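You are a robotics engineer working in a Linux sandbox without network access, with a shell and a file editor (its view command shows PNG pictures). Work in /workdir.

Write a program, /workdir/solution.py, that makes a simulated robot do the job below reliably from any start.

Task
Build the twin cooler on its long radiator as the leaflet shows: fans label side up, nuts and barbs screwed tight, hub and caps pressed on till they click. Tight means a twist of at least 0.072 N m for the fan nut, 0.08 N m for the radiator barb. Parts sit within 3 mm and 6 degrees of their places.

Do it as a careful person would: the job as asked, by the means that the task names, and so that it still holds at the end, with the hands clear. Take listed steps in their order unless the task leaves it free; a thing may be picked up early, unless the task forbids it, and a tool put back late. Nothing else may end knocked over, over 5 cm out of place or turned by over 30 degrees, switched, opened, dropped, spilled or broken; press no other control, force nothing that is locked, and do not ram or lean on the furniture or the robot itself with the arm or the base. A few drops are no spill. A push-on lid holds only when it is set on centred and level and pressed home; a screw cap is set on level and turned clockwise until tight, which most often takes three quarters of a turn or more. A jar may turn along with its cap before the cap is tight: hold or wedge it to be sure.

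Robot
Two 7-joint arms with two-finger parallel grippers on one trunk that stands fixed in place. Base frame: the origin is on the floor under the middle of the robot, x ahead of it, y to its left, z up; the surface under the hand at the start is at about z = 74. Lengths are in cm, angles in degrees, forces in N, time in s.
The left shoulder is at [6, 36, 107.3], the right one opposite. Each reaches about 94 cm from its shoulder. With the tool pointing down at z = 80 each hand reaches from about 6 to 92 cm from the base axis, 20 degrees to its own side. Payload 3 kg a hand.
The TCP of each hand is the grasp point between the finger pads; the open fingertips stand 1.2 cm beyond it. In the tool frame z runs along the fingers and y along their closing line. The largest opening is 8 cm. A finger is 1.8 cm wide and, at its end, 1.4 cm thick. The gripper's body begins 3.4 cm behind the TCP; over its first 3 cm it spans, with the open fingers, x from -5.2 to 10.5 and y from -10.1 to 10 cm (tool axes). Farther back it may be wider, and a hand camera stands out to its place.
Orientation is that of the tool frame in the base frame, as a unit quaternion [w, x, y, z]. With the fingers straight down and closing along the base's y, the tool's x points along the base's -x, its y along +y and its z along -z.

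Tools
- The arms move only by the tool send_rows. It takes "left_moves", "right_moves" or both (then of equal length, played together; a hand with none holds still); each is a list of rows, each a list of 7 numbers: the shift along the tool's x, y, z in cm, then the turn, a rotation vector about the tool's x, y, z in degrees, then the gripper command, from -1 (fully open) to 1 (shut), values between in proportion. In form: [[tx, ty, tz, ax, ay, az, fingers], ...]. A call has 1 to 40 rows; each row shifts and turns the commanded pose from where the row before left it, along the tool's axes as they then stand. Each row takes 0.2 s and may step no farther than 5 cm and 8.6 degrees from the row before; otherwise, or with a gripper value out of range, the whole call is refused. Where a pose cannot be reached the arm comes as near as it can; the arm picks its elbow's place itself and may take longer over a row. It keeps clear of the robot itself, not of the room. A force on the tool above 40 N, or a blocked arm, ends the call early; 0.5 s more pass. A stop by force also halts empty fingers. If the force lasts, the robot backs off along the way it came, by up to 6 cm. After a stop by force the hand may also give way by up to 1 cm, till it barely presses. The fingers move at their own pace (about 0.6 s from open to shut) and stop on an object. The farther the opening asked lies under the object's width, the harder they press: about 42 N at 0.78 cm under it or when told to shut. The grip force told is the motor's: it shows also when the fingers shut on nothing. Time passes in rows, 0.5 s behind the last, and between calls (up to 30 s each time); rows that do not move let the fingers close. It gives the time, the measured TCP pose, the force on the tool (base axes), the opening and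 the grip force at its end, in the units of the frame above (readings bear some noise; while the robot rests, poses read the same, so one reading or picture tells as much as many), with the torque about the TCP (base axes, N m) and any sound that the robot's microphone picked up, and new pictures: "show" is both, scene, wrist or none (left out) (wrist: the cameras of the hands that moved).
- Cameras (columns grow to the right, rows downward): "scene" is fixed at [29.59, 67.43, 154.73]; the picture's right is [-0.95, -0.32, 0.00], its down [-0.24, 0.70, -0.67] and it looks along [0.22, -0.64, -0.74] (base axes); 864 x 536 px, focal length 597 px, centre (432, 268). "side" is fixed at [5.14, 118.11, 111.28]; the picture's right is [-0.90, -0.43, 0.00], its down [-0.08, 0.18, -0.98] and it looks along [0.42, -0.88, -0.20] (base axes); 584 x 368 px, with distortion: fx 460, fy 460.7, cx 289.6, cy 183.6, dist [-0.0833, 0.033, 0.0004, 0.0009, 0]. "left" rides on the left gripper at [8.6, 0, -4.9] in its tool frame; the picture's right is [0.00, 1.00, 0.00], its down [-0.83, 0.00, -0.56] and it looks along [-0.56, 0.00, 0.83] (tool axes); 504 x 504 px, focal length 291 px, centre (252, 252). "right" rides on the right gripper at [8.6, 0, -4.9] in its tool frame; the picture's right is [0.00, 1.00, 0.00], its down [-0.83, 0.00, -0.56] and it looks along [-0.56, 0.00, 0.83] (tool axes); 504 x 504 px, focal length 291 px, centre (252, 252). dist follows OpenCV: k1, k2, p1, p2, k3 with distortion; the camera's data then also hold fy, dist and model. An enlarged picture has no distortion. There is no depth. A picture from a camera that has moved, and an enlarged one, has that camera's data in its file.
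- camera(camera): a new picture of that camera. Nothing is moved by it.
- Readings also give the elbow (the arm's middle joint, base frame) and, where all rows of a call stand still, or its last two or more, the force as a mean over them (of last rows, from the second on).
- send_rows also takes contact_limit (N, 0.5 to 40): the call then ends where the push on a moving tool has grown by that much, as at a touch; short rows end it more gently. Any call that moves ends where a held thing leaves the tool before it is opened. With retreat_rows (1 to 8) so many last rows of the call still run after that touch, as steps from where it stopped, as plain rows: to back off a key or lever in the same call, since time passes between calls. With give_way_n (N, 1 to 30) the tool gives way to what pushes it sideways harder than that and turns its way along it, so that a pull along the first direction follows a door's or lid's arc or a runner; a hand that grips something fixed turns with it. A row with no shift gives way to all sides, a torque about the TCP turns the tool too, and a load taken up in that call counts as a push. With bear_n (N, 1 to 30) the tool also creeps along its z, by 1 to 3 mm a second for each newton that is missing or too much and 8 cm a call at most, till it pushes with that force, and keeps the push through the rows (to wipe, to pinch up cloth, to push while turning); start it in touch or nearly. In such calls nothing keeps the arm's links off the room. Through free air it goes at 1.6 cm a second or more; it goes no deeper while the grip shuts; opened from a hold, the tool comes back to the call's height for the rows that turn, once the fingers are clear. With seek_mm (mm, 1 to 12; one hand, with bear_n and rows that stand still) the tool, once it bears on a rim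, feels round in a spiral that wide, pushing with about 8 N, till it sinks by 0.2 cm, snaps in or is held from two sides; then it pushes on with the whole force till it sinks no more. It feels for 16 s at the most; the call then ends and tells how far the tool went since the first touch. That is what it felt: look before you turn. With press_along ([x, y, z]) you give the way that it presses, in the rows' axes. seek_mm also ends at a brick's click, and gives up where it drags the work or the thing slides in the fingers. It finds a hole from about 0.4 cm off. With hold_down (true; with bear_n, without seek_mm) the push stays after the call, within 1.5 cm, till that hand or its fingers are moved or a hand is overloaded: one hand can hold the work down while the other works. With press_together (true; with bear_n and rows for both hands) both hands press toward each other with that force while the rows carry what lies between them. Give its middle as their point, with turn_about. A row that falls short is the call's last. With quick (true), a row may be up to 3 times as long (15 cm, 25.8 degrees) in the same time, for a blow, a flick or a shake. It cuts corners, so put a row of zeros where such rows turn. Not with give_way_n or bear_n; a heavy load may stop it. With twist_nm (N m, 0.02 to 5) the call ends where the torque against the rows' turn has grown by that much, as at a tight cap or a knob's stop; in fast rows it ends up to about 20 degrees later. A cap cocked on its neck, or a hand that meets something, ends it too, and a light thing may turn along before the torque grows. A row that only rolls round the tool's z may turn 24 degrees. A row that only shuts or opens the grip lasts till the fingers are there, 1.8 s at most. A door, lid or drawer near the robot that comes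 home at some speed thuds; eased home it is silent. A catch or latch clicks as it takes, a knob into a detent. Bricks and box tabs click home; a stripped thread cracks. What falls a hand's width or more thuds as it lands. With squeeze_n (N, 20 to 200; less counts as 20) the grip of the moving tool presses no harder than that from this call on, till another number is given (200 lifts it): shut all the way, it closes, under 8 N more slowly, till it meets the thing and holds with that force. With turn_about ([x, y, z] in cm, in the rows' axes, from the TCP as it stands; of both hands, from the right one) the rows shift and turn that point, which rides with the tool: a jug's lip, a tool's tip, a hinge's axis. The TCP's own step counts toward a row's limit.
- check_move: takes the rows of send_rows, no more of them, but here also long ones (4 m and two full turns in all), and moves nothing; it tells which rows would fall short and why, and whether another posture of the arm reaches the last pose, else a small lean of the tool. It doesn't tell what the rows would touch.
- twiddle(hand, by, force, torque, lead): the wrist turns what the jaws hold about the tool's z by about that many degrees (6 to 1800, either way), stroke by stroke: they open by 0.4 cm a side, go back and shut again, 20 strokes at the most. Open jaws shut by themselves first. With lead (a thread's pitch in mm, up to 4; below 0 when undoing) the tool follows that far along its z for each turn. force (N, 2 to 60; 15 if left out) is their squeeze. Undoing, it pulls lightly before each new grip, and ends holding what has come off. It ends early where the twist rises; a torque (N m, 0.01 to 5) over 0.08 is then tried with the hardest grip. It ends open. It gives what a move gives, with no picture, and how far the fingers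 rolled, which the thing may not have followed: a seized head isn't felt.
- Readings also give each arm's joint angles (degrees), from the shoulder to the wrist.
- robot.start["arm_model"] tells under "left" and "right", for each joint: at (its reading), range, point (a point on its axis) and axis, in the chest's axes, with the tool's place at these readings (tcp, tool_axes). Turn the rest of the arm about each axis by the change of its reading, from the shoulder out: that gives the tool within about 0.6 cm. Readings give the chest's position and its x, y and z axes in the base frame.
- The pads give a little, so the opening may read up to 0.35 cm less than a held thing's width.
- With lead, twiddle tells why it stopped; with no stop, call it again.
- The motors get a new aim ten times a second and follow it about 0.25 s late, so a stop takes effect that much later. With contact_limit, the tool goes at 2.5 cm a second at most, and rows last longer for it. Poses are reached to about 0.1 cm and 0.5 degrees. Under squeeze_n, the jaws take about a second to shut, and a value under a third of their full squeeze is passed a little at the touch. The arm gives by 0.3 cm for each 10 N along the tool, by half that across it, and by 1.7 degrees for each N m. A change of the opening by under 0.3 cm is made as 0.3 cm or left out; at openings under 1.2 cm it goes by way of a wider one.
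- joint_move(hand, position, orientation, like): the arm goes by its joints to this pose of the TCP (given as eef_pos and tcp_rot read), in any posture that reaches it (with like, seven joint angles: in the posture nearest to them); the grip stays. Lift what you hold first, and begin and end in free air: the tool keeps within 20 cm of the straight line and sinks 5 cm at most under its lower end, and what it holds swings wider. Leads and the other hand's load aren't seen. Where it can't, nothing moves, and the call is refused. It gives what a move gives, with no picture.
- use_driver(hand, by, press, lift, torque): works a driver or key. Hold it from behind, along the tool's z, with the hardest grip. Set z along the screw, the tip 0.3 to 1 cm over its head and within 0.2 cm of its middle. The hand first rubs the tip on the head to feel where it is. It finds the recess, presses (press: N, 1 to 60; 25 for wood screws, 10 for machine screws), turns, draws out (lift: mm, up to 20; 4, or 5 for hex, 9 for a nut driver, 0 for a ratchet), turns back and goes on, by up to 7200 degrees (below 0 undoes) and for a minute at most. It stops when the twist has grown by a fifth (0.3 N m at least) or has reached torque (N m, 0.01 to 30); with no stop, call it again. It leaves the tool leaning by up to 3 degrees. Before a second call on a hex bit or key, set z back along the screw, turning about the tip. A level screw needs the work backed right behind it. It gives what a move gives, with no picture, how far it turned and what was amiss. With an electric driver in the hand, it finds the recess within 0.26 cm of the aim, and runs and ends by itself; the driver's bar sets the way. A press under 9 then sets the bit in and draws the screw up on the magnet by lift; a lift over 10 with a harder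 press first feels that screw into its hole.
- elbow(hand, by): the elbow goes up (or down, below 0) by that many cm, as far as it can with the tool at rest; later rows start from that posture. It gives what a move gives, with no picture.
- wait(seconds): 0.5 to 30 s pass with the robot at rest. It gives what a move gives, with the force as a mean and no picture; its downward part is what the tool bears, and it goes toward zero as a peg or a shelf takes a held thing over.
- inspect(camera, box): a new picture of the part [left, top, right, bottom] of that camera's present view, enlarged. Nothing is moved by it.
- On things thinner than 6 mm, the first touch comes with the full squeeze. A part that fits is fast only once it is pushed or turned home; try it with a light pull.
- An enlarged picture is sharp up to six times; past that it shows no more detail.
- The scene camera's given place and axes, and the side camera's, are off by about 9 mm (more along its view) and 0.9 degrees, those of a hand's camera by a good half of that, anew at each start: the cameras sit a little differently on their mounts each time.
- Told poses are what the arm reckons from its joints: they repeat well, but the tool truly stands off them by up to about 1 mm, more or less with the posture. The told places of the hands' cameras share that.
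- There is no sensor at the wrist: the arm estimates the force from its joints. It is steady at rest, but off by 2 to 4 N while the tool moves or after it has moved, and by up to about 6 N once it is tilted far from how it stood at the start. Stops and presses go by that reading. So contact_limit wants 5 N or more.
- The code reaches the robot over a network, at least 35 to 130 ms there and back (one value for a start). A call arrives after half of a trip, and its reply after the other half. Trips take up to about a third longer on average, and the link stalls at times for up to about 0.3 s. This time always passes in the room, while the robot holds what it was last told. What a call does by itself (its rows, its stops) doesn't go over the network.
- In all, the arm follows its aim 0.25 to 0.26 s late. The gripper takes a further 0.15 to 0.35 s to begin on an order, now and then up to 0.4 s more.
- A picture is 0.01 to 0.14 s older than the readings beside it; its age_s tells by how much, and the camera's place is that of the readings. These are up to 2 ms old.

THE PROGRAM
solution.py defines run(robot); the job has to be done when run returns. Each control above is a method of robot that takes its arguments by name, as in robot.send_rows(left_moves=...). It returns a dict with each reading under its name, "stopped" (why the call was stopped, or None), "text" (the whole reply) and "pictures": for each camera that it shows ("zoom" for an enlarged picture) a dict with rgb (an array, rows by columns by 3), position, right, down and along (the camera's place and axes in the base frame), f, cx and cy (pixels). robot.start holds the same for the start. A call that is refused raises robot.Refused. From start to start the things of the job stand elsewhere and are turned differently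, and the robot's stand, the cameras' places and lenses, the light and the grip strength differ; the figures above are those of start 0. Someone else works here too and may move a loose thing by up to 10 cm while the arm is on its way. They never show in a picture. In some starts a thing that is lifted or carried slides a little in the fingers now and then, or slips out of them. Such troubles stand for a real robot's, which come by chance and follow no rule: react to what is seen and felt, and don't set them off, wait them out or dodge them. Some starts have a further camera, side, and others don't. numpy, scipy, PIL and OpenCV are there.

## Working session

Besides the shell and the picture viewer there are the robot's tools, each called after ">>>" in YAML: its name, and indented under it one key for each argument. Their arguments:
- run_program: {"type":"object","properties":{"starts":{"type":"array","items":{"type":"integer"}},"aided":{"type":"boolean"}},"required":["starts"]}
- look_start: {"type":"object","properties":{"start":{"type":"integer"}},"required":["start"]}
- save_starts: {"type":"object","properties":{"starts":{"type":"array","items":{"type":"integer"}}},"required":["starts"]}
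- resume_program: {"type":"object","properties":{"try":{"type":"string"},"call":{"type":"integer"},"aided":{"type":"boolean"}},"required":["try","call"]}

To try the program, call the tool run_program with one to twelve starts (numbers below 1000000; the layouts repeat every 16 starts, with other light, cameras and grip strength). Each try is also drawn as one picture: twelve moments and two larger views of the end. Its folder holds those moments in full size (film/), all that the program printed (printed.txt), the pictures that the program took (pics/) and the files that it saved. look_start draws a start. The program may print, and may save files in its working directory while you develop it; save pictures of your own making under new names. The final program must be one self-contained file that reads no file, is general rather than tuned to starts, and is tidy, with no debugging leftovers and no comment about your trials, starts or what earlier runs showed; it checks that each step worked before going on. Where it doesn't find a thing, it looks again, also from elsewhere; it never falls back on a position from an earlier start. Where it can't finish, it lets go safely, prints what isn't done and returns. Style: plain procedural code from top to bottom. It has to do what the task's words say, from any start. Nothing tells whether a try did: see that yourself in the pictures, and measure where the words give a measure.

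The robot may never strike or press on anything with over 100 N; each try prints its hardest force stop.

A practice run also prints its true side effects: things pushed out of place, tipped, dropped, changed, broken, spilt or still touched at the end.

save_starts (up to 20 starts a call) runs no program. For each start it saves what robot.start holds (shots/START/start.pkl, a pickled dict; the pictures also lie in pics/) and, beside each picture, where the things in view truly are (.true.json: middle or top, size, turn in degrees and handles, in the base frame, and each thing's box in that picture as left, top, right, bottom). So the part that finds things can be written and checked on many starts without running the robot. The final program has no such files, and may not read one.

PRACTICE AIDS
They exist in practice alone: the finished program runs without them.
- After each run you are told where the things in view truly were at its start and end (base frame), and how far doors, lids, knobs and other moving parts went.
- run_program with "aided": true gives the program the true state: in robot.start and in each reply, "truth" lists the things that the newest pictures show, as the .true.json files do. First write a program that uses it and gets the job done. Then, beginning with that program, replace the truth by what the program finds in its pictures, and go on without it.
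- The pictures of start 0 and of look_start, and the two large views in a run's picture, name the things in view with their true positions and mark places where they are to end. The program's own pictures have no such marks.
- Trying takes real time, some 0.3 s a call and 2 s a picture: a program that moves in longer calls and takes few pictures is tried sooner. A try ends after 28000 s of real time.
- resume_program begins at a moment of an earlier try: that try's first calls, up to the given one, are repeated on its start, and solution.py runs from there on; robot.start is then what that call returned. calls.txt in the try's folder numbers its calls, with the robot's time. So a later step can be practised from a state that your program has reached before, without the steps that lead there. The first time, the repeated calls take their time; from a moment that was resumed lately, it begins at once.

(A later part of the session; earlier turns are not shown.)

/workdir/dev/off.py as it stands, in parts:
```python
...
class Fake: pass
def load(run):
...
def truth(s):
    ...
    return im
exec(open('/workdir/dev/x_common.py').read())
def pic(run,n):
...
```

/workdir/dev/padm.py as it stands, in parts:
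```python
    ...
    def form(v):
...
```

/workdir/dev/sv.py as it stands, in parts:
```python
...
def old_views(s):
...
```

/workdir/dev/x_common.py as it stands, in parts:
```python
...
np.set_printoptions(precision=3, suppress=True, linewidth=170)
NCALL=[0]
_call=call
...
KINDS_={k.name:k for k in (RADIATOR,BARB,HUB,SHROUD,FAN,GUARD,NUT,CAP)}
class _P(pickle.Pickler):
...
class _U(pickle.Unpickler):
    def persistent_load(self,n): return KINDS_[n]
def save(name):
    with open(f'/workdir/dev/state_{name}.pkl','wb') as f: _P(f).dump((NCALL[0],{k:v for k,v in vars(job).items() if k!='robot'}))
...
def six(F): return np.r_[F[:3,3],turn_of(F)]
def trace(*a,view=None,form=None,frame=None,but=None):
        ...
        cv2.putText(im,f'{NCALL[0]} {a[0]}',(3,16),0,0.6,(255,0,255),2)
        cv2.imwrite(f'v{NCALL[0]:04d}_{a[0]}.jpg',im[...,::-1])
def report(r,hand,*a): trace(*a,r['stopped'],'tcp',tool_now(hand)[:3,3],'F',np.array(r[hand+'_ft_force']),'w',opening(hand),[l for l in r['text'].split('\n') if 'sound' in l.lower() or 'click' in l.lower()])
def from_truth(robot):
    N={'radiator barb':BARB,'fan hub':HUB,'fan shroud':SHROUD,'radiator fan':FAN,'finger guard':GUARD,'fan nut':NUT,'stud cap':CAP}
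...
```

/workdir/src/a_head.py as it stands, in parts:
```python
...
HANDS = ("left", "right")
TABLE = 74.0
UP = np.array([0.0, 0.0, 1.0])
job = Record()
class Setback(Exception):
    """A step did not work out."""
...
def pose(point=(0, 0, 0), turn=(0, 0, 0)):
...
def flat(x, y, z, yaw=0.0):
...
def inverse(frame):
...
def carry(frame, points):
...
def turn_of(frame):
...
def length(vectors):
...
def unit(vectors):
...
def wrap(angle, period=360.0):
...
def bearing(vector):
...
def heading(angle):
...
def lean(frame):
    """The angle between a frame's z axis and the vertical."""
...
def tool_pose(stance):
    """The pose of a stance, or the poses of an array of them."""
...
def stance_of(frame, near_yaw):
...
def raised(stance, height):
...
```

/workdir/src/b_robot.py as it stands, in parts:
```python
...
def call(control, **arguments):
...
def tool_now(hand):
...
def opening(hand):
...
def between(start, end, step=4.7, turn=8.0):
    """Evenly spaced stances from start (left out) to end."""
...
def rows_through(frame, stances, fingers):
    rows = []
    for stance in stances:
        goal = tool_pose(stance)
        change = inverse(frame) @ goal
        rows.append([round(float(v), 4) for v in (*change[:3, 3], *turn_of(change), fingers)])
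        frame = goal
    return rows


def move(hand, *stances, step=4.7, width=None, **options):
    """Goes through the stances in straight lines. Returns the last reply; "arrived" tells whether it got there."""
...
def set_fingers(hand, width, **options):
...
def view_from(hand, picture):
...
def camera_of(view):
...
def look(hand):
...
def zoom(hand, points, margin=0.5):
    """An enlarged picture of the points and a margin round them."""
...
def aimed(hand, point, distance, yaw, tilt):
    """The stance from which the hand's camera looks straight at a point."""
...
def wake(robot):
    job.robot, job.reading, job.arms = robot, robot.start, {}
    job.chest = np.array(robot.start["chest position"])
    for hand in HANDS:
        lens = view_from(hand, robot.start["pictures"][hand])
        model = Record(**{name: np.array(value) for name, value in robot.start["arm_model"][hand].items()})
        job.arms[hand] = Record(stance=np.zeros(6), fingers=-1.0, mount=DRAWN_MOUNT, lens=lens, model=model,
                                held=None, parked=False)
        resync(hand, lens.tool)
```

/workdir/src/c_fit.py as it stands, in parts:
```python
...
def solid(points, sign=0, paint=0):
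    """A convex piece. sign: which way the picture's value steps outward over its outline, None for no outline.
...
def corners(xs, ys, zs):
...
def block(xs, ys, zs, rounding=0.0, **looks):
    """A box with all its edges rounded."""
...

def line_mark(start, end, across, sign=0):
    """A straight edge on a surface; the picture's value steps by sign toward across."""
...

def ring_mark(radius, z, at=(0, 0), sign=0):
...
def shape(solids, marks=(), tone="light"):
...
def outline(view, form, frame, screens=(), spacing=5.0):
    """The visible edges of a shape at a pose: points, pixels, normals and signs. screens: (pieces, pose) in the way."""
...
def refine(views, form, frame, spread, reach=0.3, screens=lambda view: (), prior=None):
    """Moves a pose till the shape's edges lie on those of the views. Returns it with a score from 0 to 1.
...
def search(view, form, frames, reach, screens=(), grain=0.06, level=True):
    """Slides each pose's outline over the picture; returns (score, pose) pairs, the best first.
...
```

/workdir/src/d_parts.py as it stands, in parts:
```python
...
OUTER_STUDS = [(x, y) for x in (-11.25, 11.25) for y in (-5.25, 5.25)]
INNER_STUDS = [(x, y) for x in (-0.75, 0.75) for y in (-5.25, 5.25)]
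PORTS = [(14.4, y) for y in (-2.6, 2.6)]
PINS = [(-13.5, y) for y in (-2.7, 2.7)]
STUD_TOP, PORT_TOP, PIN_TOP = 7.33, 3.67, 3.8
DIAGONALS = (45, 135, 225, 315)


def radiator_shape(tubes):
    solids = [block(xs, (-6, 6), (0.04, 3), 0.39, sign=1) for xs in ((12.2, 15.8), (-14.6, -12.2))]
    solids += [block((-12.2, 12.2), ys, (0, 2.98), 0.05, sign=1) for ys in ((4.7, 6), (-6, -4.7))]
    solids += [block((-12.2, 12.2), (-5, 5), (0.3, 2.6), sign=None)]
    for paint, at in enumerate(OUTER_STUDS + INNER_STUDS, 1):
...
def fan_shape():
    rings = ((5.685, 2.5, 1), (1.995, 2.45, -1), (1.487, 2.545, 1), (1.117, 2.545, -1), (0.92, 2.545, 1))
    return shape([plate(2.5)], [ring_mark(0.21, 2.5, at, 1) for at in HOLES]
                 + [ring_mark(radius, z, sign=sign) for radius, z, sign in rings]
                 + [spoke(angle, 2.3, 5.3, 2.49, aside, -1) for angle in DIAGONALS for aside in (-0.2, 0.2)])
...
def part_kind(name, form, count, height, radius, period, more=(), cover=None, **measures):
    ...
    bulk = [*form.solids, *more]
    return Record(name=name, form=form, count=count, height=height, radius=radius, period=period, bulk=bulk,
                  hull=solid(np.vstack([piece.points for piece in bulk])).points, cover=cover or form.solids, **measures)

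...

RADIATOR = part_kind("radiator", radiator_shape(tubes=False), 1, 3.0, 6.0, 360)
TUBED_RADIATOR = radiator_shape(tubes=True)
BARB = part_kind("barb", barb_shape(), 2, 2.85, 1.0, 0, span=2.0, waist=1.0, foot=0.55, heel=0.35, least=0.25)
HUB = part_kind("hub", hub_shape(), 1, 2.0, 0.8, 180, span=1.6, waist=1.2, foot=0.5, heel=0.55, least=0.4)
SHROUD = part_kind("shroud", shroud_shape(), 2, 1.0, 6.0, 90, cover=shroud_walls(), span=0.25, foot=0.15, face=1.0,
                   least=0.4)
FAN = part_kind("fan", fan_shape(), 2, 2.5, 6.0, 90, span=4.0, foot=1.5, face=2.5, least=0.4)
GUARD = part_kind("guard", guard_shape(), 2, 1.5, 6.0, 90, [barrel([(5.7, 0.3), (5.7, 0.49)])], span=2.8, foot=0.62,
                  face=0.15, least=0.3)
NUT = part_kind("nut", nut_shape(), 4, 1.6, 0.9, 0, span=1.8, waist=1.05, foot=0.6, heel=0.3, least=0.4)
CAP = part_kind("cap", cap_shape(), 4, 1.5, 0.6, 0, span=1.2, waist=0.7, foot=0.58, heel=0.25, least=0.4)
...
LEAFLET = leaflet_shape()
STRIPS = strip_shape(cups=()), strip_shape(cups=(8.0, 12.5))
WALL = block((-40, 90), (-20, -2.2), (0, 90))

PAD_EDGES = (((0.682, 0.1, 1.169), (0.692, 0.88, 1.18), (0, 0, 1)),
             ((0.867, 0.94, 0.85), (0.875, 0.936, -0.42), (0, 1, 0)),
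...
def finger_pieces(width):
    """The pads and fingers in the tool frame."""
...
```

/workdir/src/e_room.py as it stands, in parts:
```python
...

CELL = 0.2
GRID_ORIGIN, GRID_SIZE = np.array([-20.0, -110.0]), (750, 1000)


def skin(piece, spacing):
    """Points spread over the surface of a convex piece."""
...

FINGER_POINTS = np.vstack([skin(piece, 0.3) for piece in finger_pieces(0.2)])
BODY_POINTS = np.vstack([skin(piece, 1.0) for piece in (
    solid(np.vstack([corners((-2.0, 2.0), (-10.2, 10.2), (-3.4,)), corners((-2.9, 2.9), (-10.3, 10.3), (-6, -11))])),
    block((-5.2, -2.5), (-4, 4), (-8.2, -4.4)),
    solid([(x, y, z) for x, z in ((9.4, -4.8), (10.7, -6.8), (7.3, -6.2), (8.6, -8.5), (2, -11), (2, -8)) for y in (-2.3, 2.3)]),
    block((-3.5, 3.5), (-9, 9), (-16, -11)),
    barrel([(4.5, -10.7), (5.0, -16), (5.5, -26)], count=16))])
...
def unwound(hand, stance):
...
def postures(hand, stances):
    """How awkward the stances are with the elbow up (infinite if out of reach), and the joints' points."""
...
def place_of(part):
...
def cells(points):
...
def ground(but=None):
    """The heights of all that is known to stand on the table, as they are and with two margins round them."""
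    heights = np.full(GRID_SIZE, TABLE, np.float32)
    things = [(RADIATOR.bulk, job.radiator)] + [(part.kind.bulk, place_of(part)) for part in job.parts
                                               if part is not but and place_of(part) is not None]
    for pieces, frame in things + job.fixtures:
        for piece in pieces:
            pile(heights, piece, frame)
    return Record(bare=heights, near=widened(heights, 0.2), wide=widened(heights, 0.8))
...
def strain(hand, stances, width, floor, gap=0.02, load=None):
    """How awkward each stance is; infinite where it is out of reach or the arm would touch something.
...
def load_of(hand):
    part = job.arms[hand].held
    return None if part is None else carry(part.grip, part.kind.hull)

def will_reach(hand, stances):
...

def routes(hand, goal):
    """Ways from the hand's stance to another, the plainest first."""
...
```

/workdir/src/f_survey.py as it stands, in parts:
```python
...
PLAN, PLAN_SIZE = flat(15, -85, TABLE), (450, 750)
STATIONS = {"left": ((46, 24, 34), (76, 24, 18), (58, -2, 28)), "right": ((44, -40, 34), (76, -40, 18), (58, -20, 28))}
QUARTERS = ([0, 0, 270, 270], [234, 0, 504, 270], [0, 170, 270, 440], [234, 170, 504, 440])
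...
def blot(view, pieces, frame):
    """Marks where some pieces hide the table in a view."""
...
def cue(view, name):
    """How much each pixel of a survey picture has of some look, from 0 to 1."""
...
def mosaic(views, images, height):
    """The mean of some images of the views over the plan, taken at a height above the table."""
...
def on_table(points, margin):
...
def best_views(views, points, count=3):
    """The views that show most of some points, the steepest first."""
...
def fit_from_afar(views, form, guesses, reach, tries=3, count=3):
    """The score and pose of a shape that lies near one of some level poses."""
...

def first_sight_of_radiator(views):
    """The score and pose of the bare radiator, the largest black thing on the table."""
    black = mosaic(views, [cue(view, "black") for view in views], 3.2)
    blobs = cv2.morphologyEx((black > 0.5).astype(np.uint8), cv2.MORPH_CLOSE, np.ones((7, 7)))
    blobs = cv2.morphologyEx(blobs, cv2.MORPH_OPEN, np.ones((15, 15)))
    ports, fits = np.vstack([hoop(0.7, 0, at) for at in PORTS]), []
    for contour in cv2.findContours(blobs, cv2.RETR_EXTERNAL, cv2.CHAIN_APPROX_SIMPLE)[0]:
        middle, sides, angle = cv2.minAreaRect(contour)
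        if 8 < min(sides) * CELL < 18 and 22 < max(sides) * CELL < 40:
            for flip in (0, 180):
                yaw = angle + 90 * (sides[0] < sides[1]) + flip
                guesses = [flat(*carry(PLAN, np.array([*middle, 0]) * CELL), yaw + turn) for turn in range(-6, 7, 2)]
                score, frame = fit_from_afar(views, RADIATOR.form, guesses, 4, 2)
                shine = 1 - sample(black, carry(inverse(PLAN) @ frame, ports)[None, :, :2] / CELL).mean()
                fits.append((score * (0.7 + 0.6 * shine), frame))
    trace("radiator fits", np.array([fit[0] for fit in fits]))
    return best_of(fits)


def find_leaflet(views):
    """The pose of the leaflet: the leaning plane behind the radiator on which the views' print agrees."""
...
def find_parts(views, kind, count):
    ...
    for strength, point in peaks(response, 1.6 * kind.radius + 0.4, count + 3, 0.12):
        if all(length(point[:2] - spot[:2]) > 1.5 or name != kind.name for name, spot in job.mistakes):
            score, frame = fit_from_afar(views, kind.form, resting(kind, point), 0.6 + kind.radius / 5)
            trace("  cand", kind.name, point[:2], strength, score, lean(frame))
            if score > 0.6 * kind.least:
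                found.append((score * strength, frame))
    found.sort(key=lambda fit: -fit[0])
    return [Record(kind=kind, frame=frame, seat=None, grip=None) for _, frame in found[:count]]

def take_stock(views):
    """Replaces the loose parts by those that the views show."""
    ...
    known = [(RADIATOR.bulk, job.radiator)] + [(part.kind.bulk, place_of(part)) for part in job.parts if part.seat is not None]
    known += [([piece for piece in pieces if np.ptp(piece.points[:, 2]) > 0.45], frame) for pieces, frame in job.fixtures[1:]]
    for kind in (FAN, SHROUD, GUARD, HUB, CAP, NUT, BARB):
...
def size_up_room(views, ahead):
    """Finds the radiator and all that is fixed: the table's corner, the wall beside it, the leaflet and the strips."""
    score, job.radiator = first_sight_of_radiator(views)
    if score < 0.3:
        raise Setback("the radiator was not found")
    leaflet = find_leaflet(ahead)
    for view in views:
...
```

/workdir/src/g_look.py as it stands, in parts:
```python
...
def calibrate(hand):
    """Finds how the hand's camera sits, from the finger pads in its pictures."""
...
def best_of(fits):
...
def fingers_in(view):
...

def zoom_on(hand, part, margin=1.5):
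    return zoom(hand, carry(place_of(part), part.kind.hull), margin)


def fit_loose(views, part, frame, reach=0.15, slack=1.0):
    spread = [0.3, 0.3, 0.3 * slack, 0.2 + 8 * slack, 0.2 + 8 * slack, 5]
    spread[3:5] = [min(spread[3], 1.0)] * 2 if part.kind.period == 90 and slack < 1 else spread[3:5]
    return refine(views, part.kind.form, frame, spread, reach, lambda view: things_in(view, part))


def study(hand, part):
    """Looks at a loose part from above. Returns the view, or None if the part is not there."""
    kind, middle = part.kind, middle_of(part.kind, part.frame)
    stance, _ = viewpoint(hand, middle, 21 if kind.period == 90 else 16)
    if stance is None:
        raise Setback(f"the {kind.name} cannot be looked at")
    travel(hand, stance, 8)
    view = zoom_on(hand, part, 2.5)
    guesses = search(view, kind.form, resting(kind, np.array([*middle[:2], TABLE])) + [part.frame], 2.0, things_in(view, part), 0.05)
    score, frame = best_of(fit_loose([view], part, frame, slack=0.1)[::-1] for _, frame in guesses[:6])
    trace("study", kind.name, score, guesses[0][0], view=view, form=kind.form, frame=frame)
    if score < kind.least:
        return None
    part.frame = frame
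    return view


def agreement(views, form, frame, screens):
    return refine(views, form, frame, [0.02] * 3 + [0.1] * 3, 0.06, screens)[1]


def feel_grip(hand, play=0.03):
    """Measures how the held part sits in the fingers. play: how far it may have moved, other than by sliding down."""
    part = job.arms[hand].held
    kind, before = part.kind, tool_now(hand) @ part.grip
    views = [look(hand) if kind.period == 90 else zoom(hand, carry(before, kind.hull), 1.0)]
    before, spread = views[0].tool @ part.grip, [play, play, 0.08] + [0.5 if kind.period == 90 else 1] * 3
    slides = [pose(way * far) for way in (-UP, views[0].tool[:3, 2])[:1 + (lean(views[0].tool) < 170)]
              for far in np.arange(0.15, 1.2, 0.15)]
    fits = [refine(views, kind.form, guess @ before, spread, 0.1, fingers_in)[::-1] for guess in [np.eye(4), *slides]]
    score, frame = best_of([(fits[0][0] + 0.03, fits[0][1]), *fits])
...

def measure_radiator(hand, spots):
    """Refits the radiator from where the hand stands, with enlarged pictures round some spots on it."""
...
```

View /workdir/pics/a.png

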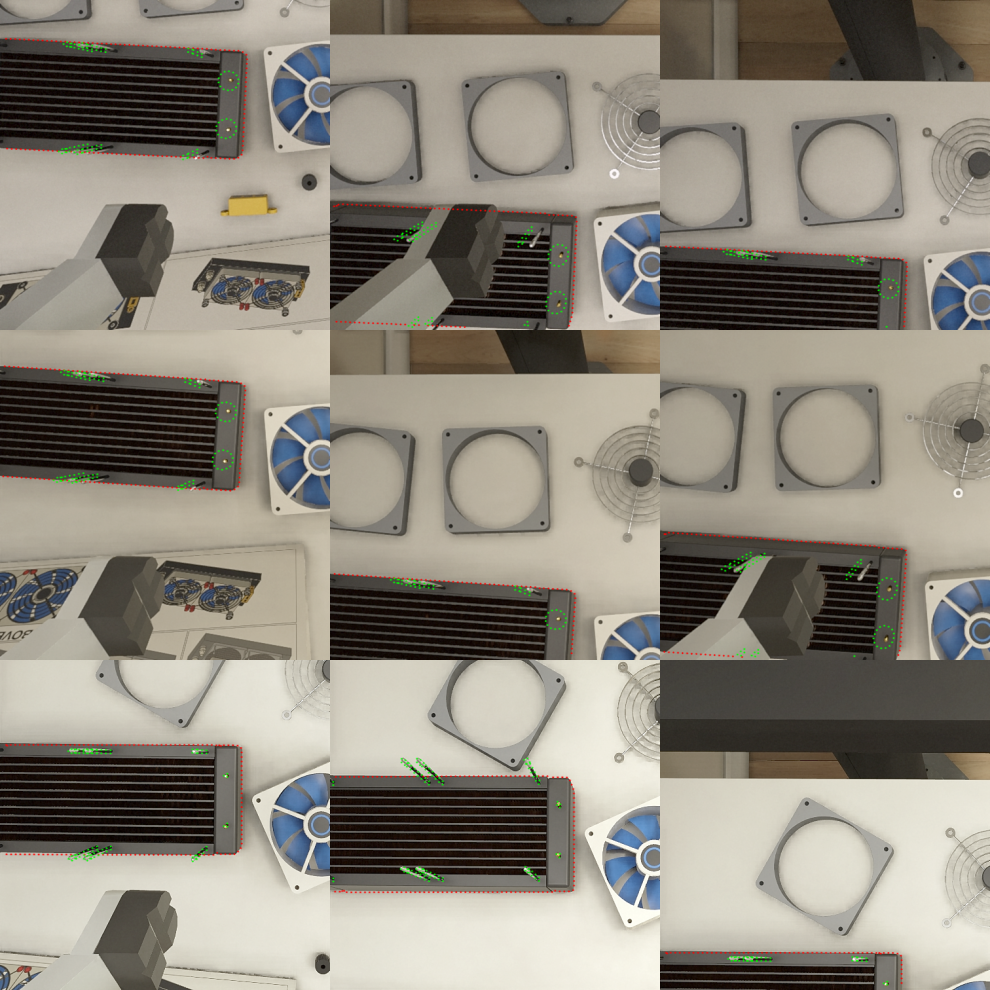

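```bash
cd /workdir; python3 - <<'E'
s=open('/workdir/src/f_survey.py').read()
a=s.index('def first_sight_of_radiator'); b=s.index('def find_leaflet')
s=s[:a]+'''def first_sight_of_radiator(views):
    """The score and pose of the bare radiator, the largest black thing on the table."""
    black = (mosaic(views, [cue(view, "black") for view in views], 2.2) > 0.5).astype(np.uint8)
    black = cv2.morphologyEx(cv2.morphologyEx(black, cv2.MORPH_CLOSE, np.ones((7, 7))), cv2.MORPH_OPEN, np.ones((15, 15)))
    fits = []
    for contour in cv2.findContours(black, cv2.RETR_EXTERNAL, cv2.CHAIN_APPROX_SIMPLE)[0]:
        middle, sides, angle = cv2.minAreaRect(contour)
        if 8 < min(sides) * CELL < 18 and 22 < max(sides) * CELL < 40:
            rough = flat(*carry(PLAN, np.array([*middle, 0]) * CELL), angle + 90 * (sides[0] < sides[1]))
            near = best_views(views, carry(rough, RADIATOR.form.points), 8)
            for guess in [rough @ flat(shift, 0, 0, flip) for flip in (0, 180) for shift in (-1.5, 0, 1.5)]:
                frame, score = refine(near, RADIATOR.form, guess, [1, 1, 0.03, 0.05, 0.05, 3], 1.2, fingers_in)
                fits.append((score + agreement(near, FITTINGS, frame, fingers_in), frame))
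    trace("radiator fits", np.array([fit[0] for fit in fits]))
    return best_of(fits)


'''+s[b:]
s=s.replace('''    if score < 0.3:
        raise Setback("the radiator was not found")''','''    if score < 0.45:
        raise Setback("the radiator was not found")''')
open('/workdir/src/f_survey.py','w').write(s)
s=open('/workdir/src/d_parts.py').read()
s=s.replace('''def radiator_shape(tubes):
    solids = [block(xs, (-6, 6), (0.04, 3), 0.39, sign=1) for xs in ((12.2, 15.8), (-14.6, -12.2))]
    solids += [block((-12.2, 12.2), ys, (0, 2.98), 0.05, sign=1) for ys in ((4.7, 6), (-6, -4.7))]
''','''def radiator_shape(body=1, tubes=False):
    solids = [block(xs, (-6, 6), (0.04, 3), 0.39, sign=body) for xs in ((12.2, 15.8), (-14.6, -12.2))]
    solids += [block((-12.2, 12.2), ys, (0, 2.98), 0.05, sign=body) for ys in ((4.7, 6), (-6, -4.7))]
''')
s=s.replace('''radiator_shape(tubes=False), 1''','''radiator_shape(), 1''').replace('''TUBED_RADIATOR = radiator_shape(tubes=True)
''','''TUBED_RADIATOR, FITTINGS = radiator_shape(tubes=True), radiator_shape(body=None)
''')
open('/workdir/src/d_parts.py','w').write(s)
E
cat > /tmp/t.py <<'E'
exec(open('/workdir/dev/sv.py').read())
for s in (0,1,2,3,7,9,11,12,13):
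    views,ahead=old_views(s); t0=time.time(); sc,job.radiator=first_sight_of_radiator(views); t=[t for t in truth(s) if t['name']=='long radiator'][0]
    print('     ',carry(job.radiator,(0.6,0,0))[:2]-t['centre'][:2],round(wrap(bearing(job.radiator[:3,0])-t['yaw']),2),round(time.time()-t0,1))
E
python3 /tmp/t.py
```

```text
[0] radiator fits [0.645 0.987 0.608 0.631 0.653 0.652]
      [0.09 0.16] -0.15 2.0
[0] radiator fits [0.755 0.755 0.876 0.644 1.119 1.117 0.207 0.222 0.192 0.202 0.284 0.219]
      [0.037 0.049] -0.17 2.6
[0] radiator fits [0.521 0.523 0.695 0.358 0.797 0.798 0.157 0.155 0.2   0.166 0.172 0.199]
      [0.031 0.036] 0.73 3.1
[0] radiator fits [0.481 0.616 0.837 0.395 1.017 1.018 0.287 0.223 0.297 0.289 0.301 0.268]
      [0.119 0.087] 0.51 2.9
[0] radiator fits [0.643 0.64  0.534 0.566 0.903 0.907]
      [0.054 0.112] -0.06 2.0
[0] radiator fits [0.762 1.108 0.586 0.534 0.595 0.62  0.294 0.302 0.274 0.283 0.271 0.25 ]
      [0.02 0.11] 0.22 2.7
[0] radiator fits [0.589 0.705 0.917 0.468 1.178 1.177]
      [ 0.055 -0.087] 0.49 2.1
[0] radiator fits [0.638 0.614 0.554 0.596 1.066 0.528 0.351 0.382 0.275 0.37  0.329 0.314]
      [-0.009  0.046] -0.58 3.1
[0] radiator fits [0.474 0.527 0.654 0.466 0.88  0.88  0.284 0.294 0.224 0.281 0.279 0.237]
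      [ 0.017 -0.063] 0.41 3.0
```

```bash
cd /workdir; python3 - <<'E'
s=open('src/f_survey.py').read()
s=s.replace("[rough @ flat(shift, 0, 0, flip) for flip in (0, 180) for shift in (-1.5, 0, 1.5)]","[rough @ flat(0, 0, 0, flip) @ flat(x, 0, 0) for flip in (0, 180) for x in (-2, -1, 0, 1)]")
s=s.replace('''        if all(length(point[:2] - spot[:2]) > 1.5 or name != kind.name for name, spot in job.mistakes):
            score, frame = fit_from_afar(views, kind.form, resting(kind, point), 0.6 + kind.radius / 5)
            trace("  cand", kind.name, point[:2], strength, score, lean(frame))
            if score > 0.6 * kind.least:
                found.append((score * strength, frame))
''','''        score, frame = fit_from_afar(views, kind.form, resting(kind, point), 0.6 + kind.radius / 5)
        trace("  cand", kind.name, point[:2], strength, score, lean(frame))
        if score > 0.6 * kind.least and score * strength > 0.25 * kind.least:
            misses = sum(other is kind and length((point - spot)[:2]) < 1.5 for other, spot in job.misses)
            found.append((score * strength * 0.4 ** misses, frame))
''')
s=s.replace("[Record(kind=kind, frame=frame, seat=None, grip=None) for","[Record(kind=kind, frame=frame, seat=None, grip=None, sure=False) for")
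s+='''def sweep(first=False):
    """Pictures of the whole table from high up, and the first time some that look ahead."""
    views, ahead = [], []
    for hand in sorted(HANDS, key=lambda hand: job.arms[hand].parked):
        arm = job.arms[hand]
        for x, y, tilt in STATIONS[hand]:
            travel(hand, aimed(hand, np.array([x, y, TABLE]), 42, 0, tilt), 8)
            views += [view_from(hand, call("inspect", camera=hand, box=box)["pictures"]["zoom"]) for box in QUARTERS]
            arm.calibrated = arm.calibrated or calibrate(hand)
        for y in (y + 10, y - 8) if first else ():
            travel(hand, np.array([40, y, 113, 0, -6, 0.0]), 8)
            ahead.append(look(hand))
    for view in views + ahead:
        blot(view, finger_pieces(view.opening), view.tool)
    keep_log(views, ahead)
    return views, ahead


def survey():
    """Looks over the whole table and notes where everything is."""
    first = job.radiator is None
    views, ahead = sweep(first)
    if first:
        size_up_room(views, ahead)
    else:
        find_radiator()
    take_stock(views)
    job.stale = False


'''
s=s.replace('''    score, job.radiator = first_sight_of_radiator(views)
    if score < 0.45:
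        raise Setback("the radiator was not found")
''','''    score, frame = first_sight_of_radiator(views)
    if score < 0.45:
        raise Setback("the radiator was not found")
    job.radiator = frame
''')
s=s.replace('''    known += [([piece for piece in pieces if np.ptp(piece.points[:, 2]) > 0.45], frame) for pieces, frame in job.fixtures[1:]]''','''    known += [([piece for piece in pieces if piece.sign is None], frame) for pieces, frame in job.fixtures]''')
open('src/f_survey.py','w').write(s)

s=open('src/b_robot.py').read()
s=s.replace("held=None, parked=False)","held=None, parked=False, calibrated=False)")
s=s.replace('''    job.chest = np.array(robot.start["chest position"])
''','''    job.chest = np.array(robot.start["chest position"])
    job.radiator, job.parts, job.misses, job.snags, job.stale = None, [], [], [], True
    job.fixtures = [([UNSEEN], np.eye(4))]
''')
open('src/b_robot.py','w').write(s)

s=open('src/d_parts.py').read()
s=s.replace('''WALL = block((-40, 90), (-20, -2.2), (0, 90))
''','''WALL = block((-40, 90), (-20, -2.2), (0, 90))
UNSEEN = block((50, 120), (-90, 80), (TABLE, TABLE + 28))
''')
open('src/d_parts.py','w').write(s)

s=open('src/e_room.py').read()
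s=s.replace('''    things = [(RADIATOR.bulk, job.radiator)] + [(part.kind.bulk, place_of(part)) for part in job.parts
                                               if part is not but and place_of(part) is not None]
    for pieces, frame in things + job.fixtures:
        for piece in pieces:
''','''    things = [(RADIATOR.bulk, job.radiator)] + [(part.kind.bulk, place_of(part)) for part in job.parts if part is not but]
    for pieces, frame in things + job.fixtures:
        for piece in pieces if frame is not None else ():
''')
a=s.index('def routes')
s=s[:a]+'''def cruising(hand, stance, height=CRUISE):
    """The stance, raised till the hand and its load are above a height."""
    points = np.vstack([BODY_POINTS, FINGER_POINTS] + ([] if job.arms[hand].held is None else [load_of(hand)]))
    return raised(stance, max(0, height - carry(tool_pose(stance), points)[:, 2].min()))


def routes(hand, goal):
    """Ways from the hand's stance to another, the plainest first. All pass over where the radiator may be."""
    start = job.arms[hand].stance
    for height in (CRUISE, 88, 94, 104, 110):
        up, over = cruising(hand, start, height), cruising(hand, goal, height)
        for lift in (0, 1.5):
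            yield [raised(up, lift), raised(over, lift), goal]
        for x in (50, 38):
            pivot = np.array([x, np.clip((start[1] + goal[1]) / 2, -30, 30), max(height + 3, 88), 0, 0, 0])
            yield [up, pivot + start * [0, 0, 0, 1, 0.5, 0], pivot + goal * [0, 0, 0, 1, 0.5, 0], over, goal]
    yield [raised(start, 2), raised(goal, 2), goal]


def travel(hand, goal, width=None):
    """Takes the hand through free air to a stance, once the other one is out of the way."""
    for other in HANDS:
        if other != hand and not job.arms[other].parked:
            park(other)
    job.arms[hand].parked = False
    go_round(hand, goal, width)


def go_round(hand, goal, width):
    arm, floor = job.arms[hand], ground()
    for route in routes(hand, goal):
        way = [stance for start, end in zip(route, route[1:]) for stance in between(start, end, 1.5, 5)]
        costs = strain(hand, way, max(opening(hand), width or 0), floor, 0.6, load_of(hand))
        if np.isfinite(costs).all() and will_reach(hand, route):
            glide(hand, *route[:-1], width=width)
            if route[-2][2] > goal[2] + 0.01:
                glide(hand, goal, **({"contact_limit": 12} if cruising(hand, goal)[2] > goal[2] + 0.01 else {}))
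            return
    raise Setback(f"there is no free way for the {hand} hand")


def glide(hand, *stances, **options):
    """A move through what should be free air."""
    reply = move(hand, *stances, **options)
    check_hold(hand)
    if not reply["arrived"]:
        job.stale = job.stale or bool(reply["stopped"])
        raise Setback(f"the {hand} hand was stopped on its way")


def check_hold(hand):
    arm = job.arms[hand]
    if arm.held is not None and opening(hand) < max(0.06, arm.held_width - 0.55):
        name, arm.held, job.stale = arm.held.kind.name, None, True
        raise Setback(f"the {name} slipped out")


def park(hand):
    go_round(hand, np.array([26, 44 if hand == "left" else -36, 110, 0, 0, 0.0]), None)
    job.arms[hand].parked = True


'''
s=s.replace("CELL = 0.2\n","CELL = 0.2\nCRUISE = TABLE + 9.2\n")
open('src/e_room.py','w').write(s)

s=open('src/b_robot.py').read()
s=s.replace('''    for stance in stances:
        way += between(way[-1] if way else arm.stance, stance, step)
    while way:''','''    for stance in stances:
        last = way[-1] if way else arm.stance
        way += between(last, stance, step) if length(stance - last) > 1e-6 else []
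    way = way or [arm.stance]
    while way:''')
open('src/b_robot.py','w').write(s)

s=open('src/g_look.py').read()
a=s.index('def zoom_on'); b=s.index('def agreement')
s=s[:a]+'''def zoom_on(hand, part, margin=1.5):
    return zoom(hand, carry(place_of(part), part.kind.hull), margin)


def rest_level(point):
    """The height of the table, or of a strip, under a point."""
    on_strip = any((np.abs(carry(inverse(frame), point)[:2]) < (14.5, 1.8)).all() for _, frame in job.fixtures[2:])
    return TABLE + 0.4 * on_strip


def settled(kind, frame):
    """The pose set truly level on what is under it, or None if it is far from that."""
    axis, middle = frame[:3, 2], middle_of(kind, frame)
    level = UP * np.sign(axis[2]) if abs(axis[2]) > 0.7 else unit(axis * [1, 1, 0])
    turn = np.degrees(np.cross(axis, level))
    frame = pose(middle, turn) @ pose(-middle) @ frame
    if kind is HUB and abs(axis[2]) <= 0.7:
        frame = frame @ flat(0, 0, 0, -np.degrees(np.arctan(frame[2, 1] / frame[2, 0])) * -1)
    drop = rest_level(middle) - carry(frame, kind.hull)[:, 2].min()
    return pose(UP * drop) @ frame if length(turn) < (1.5 if kind.period == 90 else 4) and abs(drop) < 0.25 else None


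def fit_loose(views, part, frame, reach=0.15):
    """The score and pose of a loose part, taken as level if it nearly is."""
    kind, screens = part.kind, lambda view: things_in(view, part)
    frame, score = refine(views, kind.form, frame, [0.3, 0.3, 0.3, 8, 8, 8], reach, screens)
    level = settled(kind, frame)
    if level is not None:
        frame, score = refine(views, kind.form, level, [0.3, 0.3, 0.02, 0.05, 0.05, 3], 0.1, screens)
    return score, frame


def study(hand, part):
    """Measures a loose part from near by, a small one from two sides. Returns the views."""
    kind, views = part.kind, []
    middle = middle_of(kind, part.frame)
    for _ in range(1 if kind.period == 90 else 2):
        stance, _ = viewpoint(hand, middle, 21 if kind.period == 90 else 16, camera_of(views[0])[:3, 3] if views else None)
        if stance is None:
            raise Setback(f"the {kind.name} cannot be looked at")
        travel(hand, stance, 8)
        views.append(zoom_on(hand, part, 2.0))
    guesses = resting(kind, np.array([*middle[:2], rest_level(middle)])) + [part.frame]
    guesses = [frame for view in views for _, frame in search(view, kind.form, guesses, 1.8, things_in(view, part), 0.05)[:4]]
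    score, frame = best_of(fit_loose(views, part, frame, 0.25) for frame in guesses)
    if kind.period != 90:
        over = frame @ pose((0, 0, kind.height), (0, 180, 0))
        others = [fit_loose(views, part, over @ pose(UP * shift), 0.15) for shift in (-0.8, -0.4, 0, 0.4, 0.8)[::1 if kind is BARB else 2]]
        trace("ends", score, best_of(others)[0])
        score, frame = best_of([(score, frame), *others])
    for view in views:
        trace("study", kind.name, score, frame[:3, 3], lean(frame), view=view, form=kind.form, frame=frame)
    if score < kind.least:
        lose(part)
    part.frame, part.sure = frame, True
    return views


def lose(part):
    job.misses.append((part.kind, middle_of(part.kind, part.frame)))
    job.stale = True
    raise Setback(f"the {part.kind.name} is not where it was")


'''+s[b:]
a=s.index('def measure_radiator')
s=s[:a]+'''def levelled(frame):
    return flat(*frame[:2, 3], TABLE, bearing(frame[:3, 0]))


def measure_radiator(hand, seat, zooms=4):
    """Refits the radiator from where the hand stands, best round a seat. Tells whether it was there."""
    def screens(view):
        return things_in(view, RADIATOR)

    views = [look(hand)]
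    frame, _ = refine(views, RADIATOR.form, levelled(job.radiator), [0.15, 0.15, 0.03, 0.05, 0.05, 0.5], 0.4, screens)
    seen = outline(views[0], FITTINGS, frame, screens(views[0]), 2).points
    for at in sorted(OUTER_STUDS + INNER_STUDS + PORTS + PINS, key=lambda at: length(at - seat[:2, 3])):
        near = length(carry(inverse(frame), seen)[:, :2] - at) < 1.1
        if near.sum() > 2 and len(views) <= zooms:
            views.append(zoom(hand, seen[near], 0.8))
    frame, _ = refine(views, TUBED_RADIATOR, frame, [0.2, 0.2, 0.03, 0.05, 0.05, 0.5], 0.2, screens, levelled(frame))
    score = agreement(views[1:], FITTINGS, frame, screens)
    trace("radiator", len(views), score, six(inverse(job.radiator) @ frame), frame[2, 3], view=views[min(1, len(views) - 1)], form=TUBED_RADIATOR, frame=frame, but=RADIATOR)
    if score > 0.25:
        job.radiator = frame
    return score > 0.25


def assembly():
    """The shape of the radiator with the fans that are on it."""
    fans = [part.seat for part in job.parts if part.kind is FAN and part.seat is not None]
    return shape(RADIATOR.form.solids + [solid(carry(seat, FAN.hull), paint=11) for seat in fans],
                 [ring_mark(radius, seat[2, 3] + z, seat[:2, 3], sign) for seat in fans for radius, z, sign in FAN_RINGS[:3]])


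def find_radiator():
    """Finds the radiator from above with an empty hand, wherever it has been moved."""
    form, middle = assembly(), carry(job.radiator, (0, 0, 3))
    free = [hand for hand in HANDS if job.arms[hand].held is None]
    hand, views, fits = min(free, key=lambda hand: viewpoint(hand, middle, 36)[1] + job.arms[hand].parked), [], []
    for _ in range(3):
        stance, _ = viewpoint(hand, middle, 36, camera_of(views[-1])[:3, 3] if views else None)
        if stance is None:
            break
        travel(hand, stance, 8)
        views.append(look(hand))
        guesses = [levelled(job.radiator) @ flat(0, 0, 0, turn) for turn in range(-45, 46, 3)]
        for _, rough in [(0, levelled(job.radiator))] + search(views[-1], form, guesses, 12, fingers_in(views[-1]), 0.45)[:5]:
            guesses = [rough @ flat(0, 0, 0, turn) for turn in (-4, -2, 0, 2, 4)]
            frame = search(views[-1], form, guesses, 2.5, fingers_in(views[-1]), 0.2)[0][1]
            fits.append(refine(views, form, frame, [0.5, 0.5, 0.03, 0.05, 0.05, 2], 0.5, fingers_in)[::-1])
        score, frame = best_of(fits)
        trace("refind", np.array([fit[0] for fit in fits]), six(inverse(job.radiator) @ frame), view=views[-1], form=form, frame=frame)
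        if score > 0.4:
            job.stale = job.stale or length(frame[:3, 3] - job.radiator[:3, 3]) > 1.5
            job.radiator = frame
            return
    raise Setback("the radiator was not found")


'''
s=s.replace("frame = frame @ flat(0, 0, 0, -np.degrees(np.arctan(frame[2, 1] / frame[2, 0])) * -1)","roll = np.degrees(np.arctan(frame[2, 1] / frame[2, 0]))\n        frame, turn = frame @ flat(0, 0, 0, roll), np.append(turn, roll)")
open('src/g_look.py','w').write(s)
s=open('src/d_parts.py').read()
s=s.replace('''    rings = ((5.685, 2.5, 1), (1.995, 2.45, -1), (1.487, 2.545, 1), (1.117, 2.545, -1), (0.92, 2.545, 1))
''','').replace("for radius, z, sign in rings]","for radius, z, sign in FAN_RINGS]").replace("DIAGONALS = (45, 135, 225, 315)\n","DIAGONALS = (45, 135, 225, 315)\nFAN_RINGS = ((5.685, 2.5, 1), (1.995, 2.45, -1), (1.487, 2.545, 1), (1.117, 2.545, -1), (0.92, 2.545, 1))\n")
open('src/d_parts.py','w').write(s)
E
cat > src/h_handle.py <<'E'
# ---------------------------------------------------------------- taking and setting down

PAD_OUTLINE = np.array([(x * side, 0, z) for x, z in ((0.9, -0.5), (0.9, 1.0), (0.72, 1.2)) for side in (-1, 1)])
TILT_RANGE = (-31, 47)


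def grip_choice(stance, span, cost, use, room=1.0):
    """use: "fit" if the part can be fitted from this grip, "turn" if stood up, "shift" if only moved."""
    return Record(stance=np.array(stance, float), span=span, width=span + room, cost=cost, use=use)


def pinch(point, yaw, tilt, lowest, roll=0.0):
    """The stance that has the pads' middle over a point and their lowest corner at a height."""
    frame = tool_pose((0, 0, 0, yaw, tilt, roll))
    x, y, _ = point - carry(frame, (0, 0, 0.4))
    return np.array([x, y, lowest - carry(frame, PAD_OUTLINE)[:, 2].min(), yaw, tilt, roll])


def standing_grips(kind, frame):
    """Grips on a part that stands upright or nearly so."""
    if kind is SHROUD:
        spots = [(heading(side) * 5.65, side + flip) for side in range(0, 360, 90) for flip in (90, 270)]
    else:
        turns = {"fan": range(0, 360, 90), "guard": DIAGONALS, "hub": (90, 270)}.get(kind.name, range(0, 360, 15))
        spots = [(np.zeros(3), turn) for turn in turns]
    choices = []
    for point, turn in spots:
        for tilt in (0, 12, -12, 24, -24, 36):
            stance = stance_of(frame @ tool_pose(pinch(point, turn, tilt, kind.foot)), 0)
            choices.append(grip_choice(stance, kind.span, abs(tilt) / 20, "shift" if tilt else "fit", 1.15 if kind is SHROUD else 1))
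    return choices


def lying_grips(kind, frame):
    """Grips on a small part that lies on its side or stands on its head."""
    axis, choices, on_head = frame[:3, 2], [], lean(frame) > 150
    waist, middle = carry(frame, (0, 0, kind.waist)), middle_of(kind, frame)
    floor = max(TABLE, carry(frame, kind.hull)[:, 2].min() if on_head else waist[2] - kind.radius)
    if kind is HUB:
        sides, span = [frame[:3, 1], -frame[:3, 1]], 4.4
    else:
        sides, span = [heading(bearing(axis) + turn) for turn in (range(0, 360, 30) if on_head else (90, 270))], kind.span
    for side in sides:
        for tilt in (*TILT_RANGE, TILT_RANGE[0] + 6, TILT_RANGE[1] - 6):
            for gap in (0.12, 0.3, 0.5):
                stance = pinch(middle, bearing(side) - 90, tilt, floor + gap, np.degrees(np.arcsin(side[2])))
                tool = tool_pose(stance)
                if not on_head:
                    stance[:3] += (kind.heel - ((carry(tool, PAD_OUTLINE) - frame[:3, 3]) @ axis).min()) * axis
                if (on_head or tool[:3, 2] @ axis < -0.2) and gap < kind.radius - 0.2:
                    choices.append(grip_choice(stance, span, 2 * gap + 0.5 * (tilt not in TILT_RANGE), "turn"))
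    for turn in (0, 90, 180, 270) if not on_head else ():
        endwise = turn % 180 > 0
        for skew in (0, -12, 12, -24, 24):
            for tilt in (0, 15, -15, 30, -30, 45):
                for gap in (0.12, 0.3, 0.5):
                    stance = pinch(middle if endwise else waist, bearing(sides[0]) - 90 + turn + skew, tilt, floor + gap)
                    if kind is HUB and not endwise:
                        stance[:3] += 0.5 * axis
                    cost = abs(tilt) / 30 + abs(skew) / 8 + 2 * gap + 0.7 * (endwise and kind is not HUB)
                    if gap < kind.radius - 0.2 and (abs(skew) < 20 or kind is not HUB):
                        choices.append(grip_choice(stance, kind.height if endwise else span, cost, "shift", 1 + abs(skew) / 24))
    return choices


def grips(hand, kind, frame, floor, uses):
    """The grips of some uses that are in reach and clear, the best first."""
    choices = standing_grips(kind, frame) if lean(frame) < 40 else lying_grips(kind, frame) if kind.period != 90 else []
    choices = [choice for choice in choices if choice.use in uses]
    for width in {choice.width for choice in choices}:
        some = [choice for choice in choices if choice.width == width]
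        stances = unwound(hand, [choice.stance for choice in some])
        costs = strain(hand, stances, width, floor)
        good = np.isfinite(costs)
        costs[good] += 0.3 * strain(hand, [cruising(hand, stance) for stance in stances[good]], width, floor)
        for choice, stance, cost in zip(some, stances, costs):
            snags = sum(hand == other and apart(stance, spot) < 0.6 for other, spot in job.snags)
            choice.hand, choice.stance, choice.cost = hand, stance, choice.cost + cost + 3 * snags
    return sorted((choice for choice in choices if np.isfinite(choice.cost)), key=lambda choice: choice.cost)


def apart(stance, other):
    return length((stance - other) * [1, 1, 1, 0.05, 0.05, 0])


def best_grip(kind, frame, floor, fitters, favourite=None):
    """The grip that brings a part to its seat soonest, or None. Its steps: how often the part is set down before."""
    upright, choices = lean(frame) < 40, []
    for uses in (["fit", "turn"], ["shift"]):
        for hand in HANDS:
            for choice in grips(hand, kind, frame, floor, uses)[:1]:
                ready = choice.use == "fit" and hand in fitters
                choice.steps = 0 if ready else 1 + (choice.use == "shift" and not upright) + (lean(frame) > 150)
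                choice.cost += 4 * choice.steps + 0.7 * (hand not in fitters) - (hand == favourite)
                choices.append(choice)
        if choices and min(choice.cost - 4 * choice.steps for choice in choices) < 3:
            break
    return min(choices, key=lambda choice: choice.cost, default=None)


def take(part, views, choice):
    """Grips a part that was just studied, and lifts it."""
    hand, kind = choice.hand, part.kind
    arm = job.arms[hand]
    job.snags.append((hand, choice.stance))
    travel(hand, raised(choice.stance, np.ptp(carry(part.frame, kind.hull)[:, 2]) + 1.8), choice.width + 1.5)
    view = look(hand) if kind.period == 90 else zoom_on(hand, part)
    _, frame = fit_loose([*views, view], part, part.frame, 0.2)
    frame, score = refine([view], kind.form, frame, [0.03, 0.03, 0.02, 0.05, 0.05, 0.5], 0.1, lambda view: things_in(view, part))
    trace("hover", choice.use, choice.stance, score, six(inverse(part.frame) @ frame), view=view, form=kind.form, frame=frame)
    if score < 0.7 * kind.least:
        lose(part)
    shift = middle_of(kind, frame) - middle_of(kind, part.frame)
    stance, part.frame = choice.stance + [*shift, 0, 0, 0], frame
    glide(hand, raised(stance, kind.radius + 0.6 if kind.period != 90 else 1.4), width=choice.width)
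    move(hand, stance, contact_limit=7)
    if tool_now(hand)[2, 3] > stance[2] + 0.3:
        part.sure = False
        raise Setback(f"the fingers did not get down beside the {kind.name}")
    set_fingers(hand, 0)
    trace("shut", opening(hand), choice.span, tool_now(hand)[:3, 3] - stance[:3])
    if not max(0.08, choice.span - 0.45) < opening(hand) < choice.span + 0.5:
        set_fingers(hand, choice.width)
        raise Setback(f"the {kind.name} was not gripped")
    tool = look(hand).tool
    part.grip, part.frame, arm.held, arm.held_width = inverse(tool) @ frame, None, part, opening(hand)
    centre_in_grip(part, choice)
    feel_grip(hand, 0.08)
    glide(hand, raised(arm.stance, 1.5))
    job.snags.pop()


def centre_in_grip(part, choice):
    """Allows for the closing fingers pushing the part to their middle."""
    if part.kind is SHROUD:
        part.grip[1, 3] = np.sign(part.grip[1, 3]) * 5.83
    else:
        part.grip[1, 3] -= middle_of(part.kind, part.grip)[1]


def let_go(hand, room=1.0):
    arm = job.arms[hand]
    part = arm.held
    part.frame, part.sure, arm.held = tool_now(hand) @ part.grip, False, None
    set_fingers(hand, max(1.3, opening(hand) + room))
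    glide(hand, raised(arm.stance, part.kind.height + 1.5))


def rest_attitudes(hand, stand_up):
    """The tool's tilts and rolls that bring the held part near to standing, or else to lying level."""
    tool, part = tool_now(hand), job.arms[hand].held
    axis = (tool @ part.grip)[:3, 2]
    goal = UP if stand_up or axis[2] > 0.75 else unit(axis * [1, 1, 0])
    if axis @ goal < -0.8:
        return [(TILT_RANGE[int(job.arms[hand].stance[4] < 0)] * share, 0) for share in (1, 0.85)]
    tilt, roll = stance_of(pose(turn=Rotation.align_vectors(goal, axis)[0].as_rotvec(degrees=True)) @ tool, 0)[4:]
    return sorted({(np.clip(tilt, TILT_RANGE[0] + ease, TILT_RANGE[1] - ease), roll) for ease in (0, 4, 8)},
                  key=lambda attitude: abs(attitude[0] - tilt))


def rest_stances(hand, tilt, roll, fitters, floor):
    """Stances that set the held part on a free spot of the table, and their costs."""
    arm = job.arms[hand]
    kind, grip = arm.held.kind, arm.held.grip
    spots = corners(np.arange(24, 76, 2.0), np.arange(-60, 52, 2.0), (TABLE,))
    room = cv2.distanceTransform((floor.bare < TABLE + 0.05).astype(np.uint8), cv2.DIST_L2, 5)[cells(spots)] * CELL
    reach = [length((spots - job.arms[other].model.point[0] - job.chest)[:, :2]) for other in fitters or HANDS]
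    costs = np.maximum(0, np.abs(np.array(reach) - 54) - 12).min(0) / 5 + length(spots - arm.stance[:3]) / 25
    costs += np.maximum(0, kind.radius + 4 - room) / 2
    costs[~on_table(spots, kind.radius + 4.5) | (room < kind.radius + 0.8)] = np.inf
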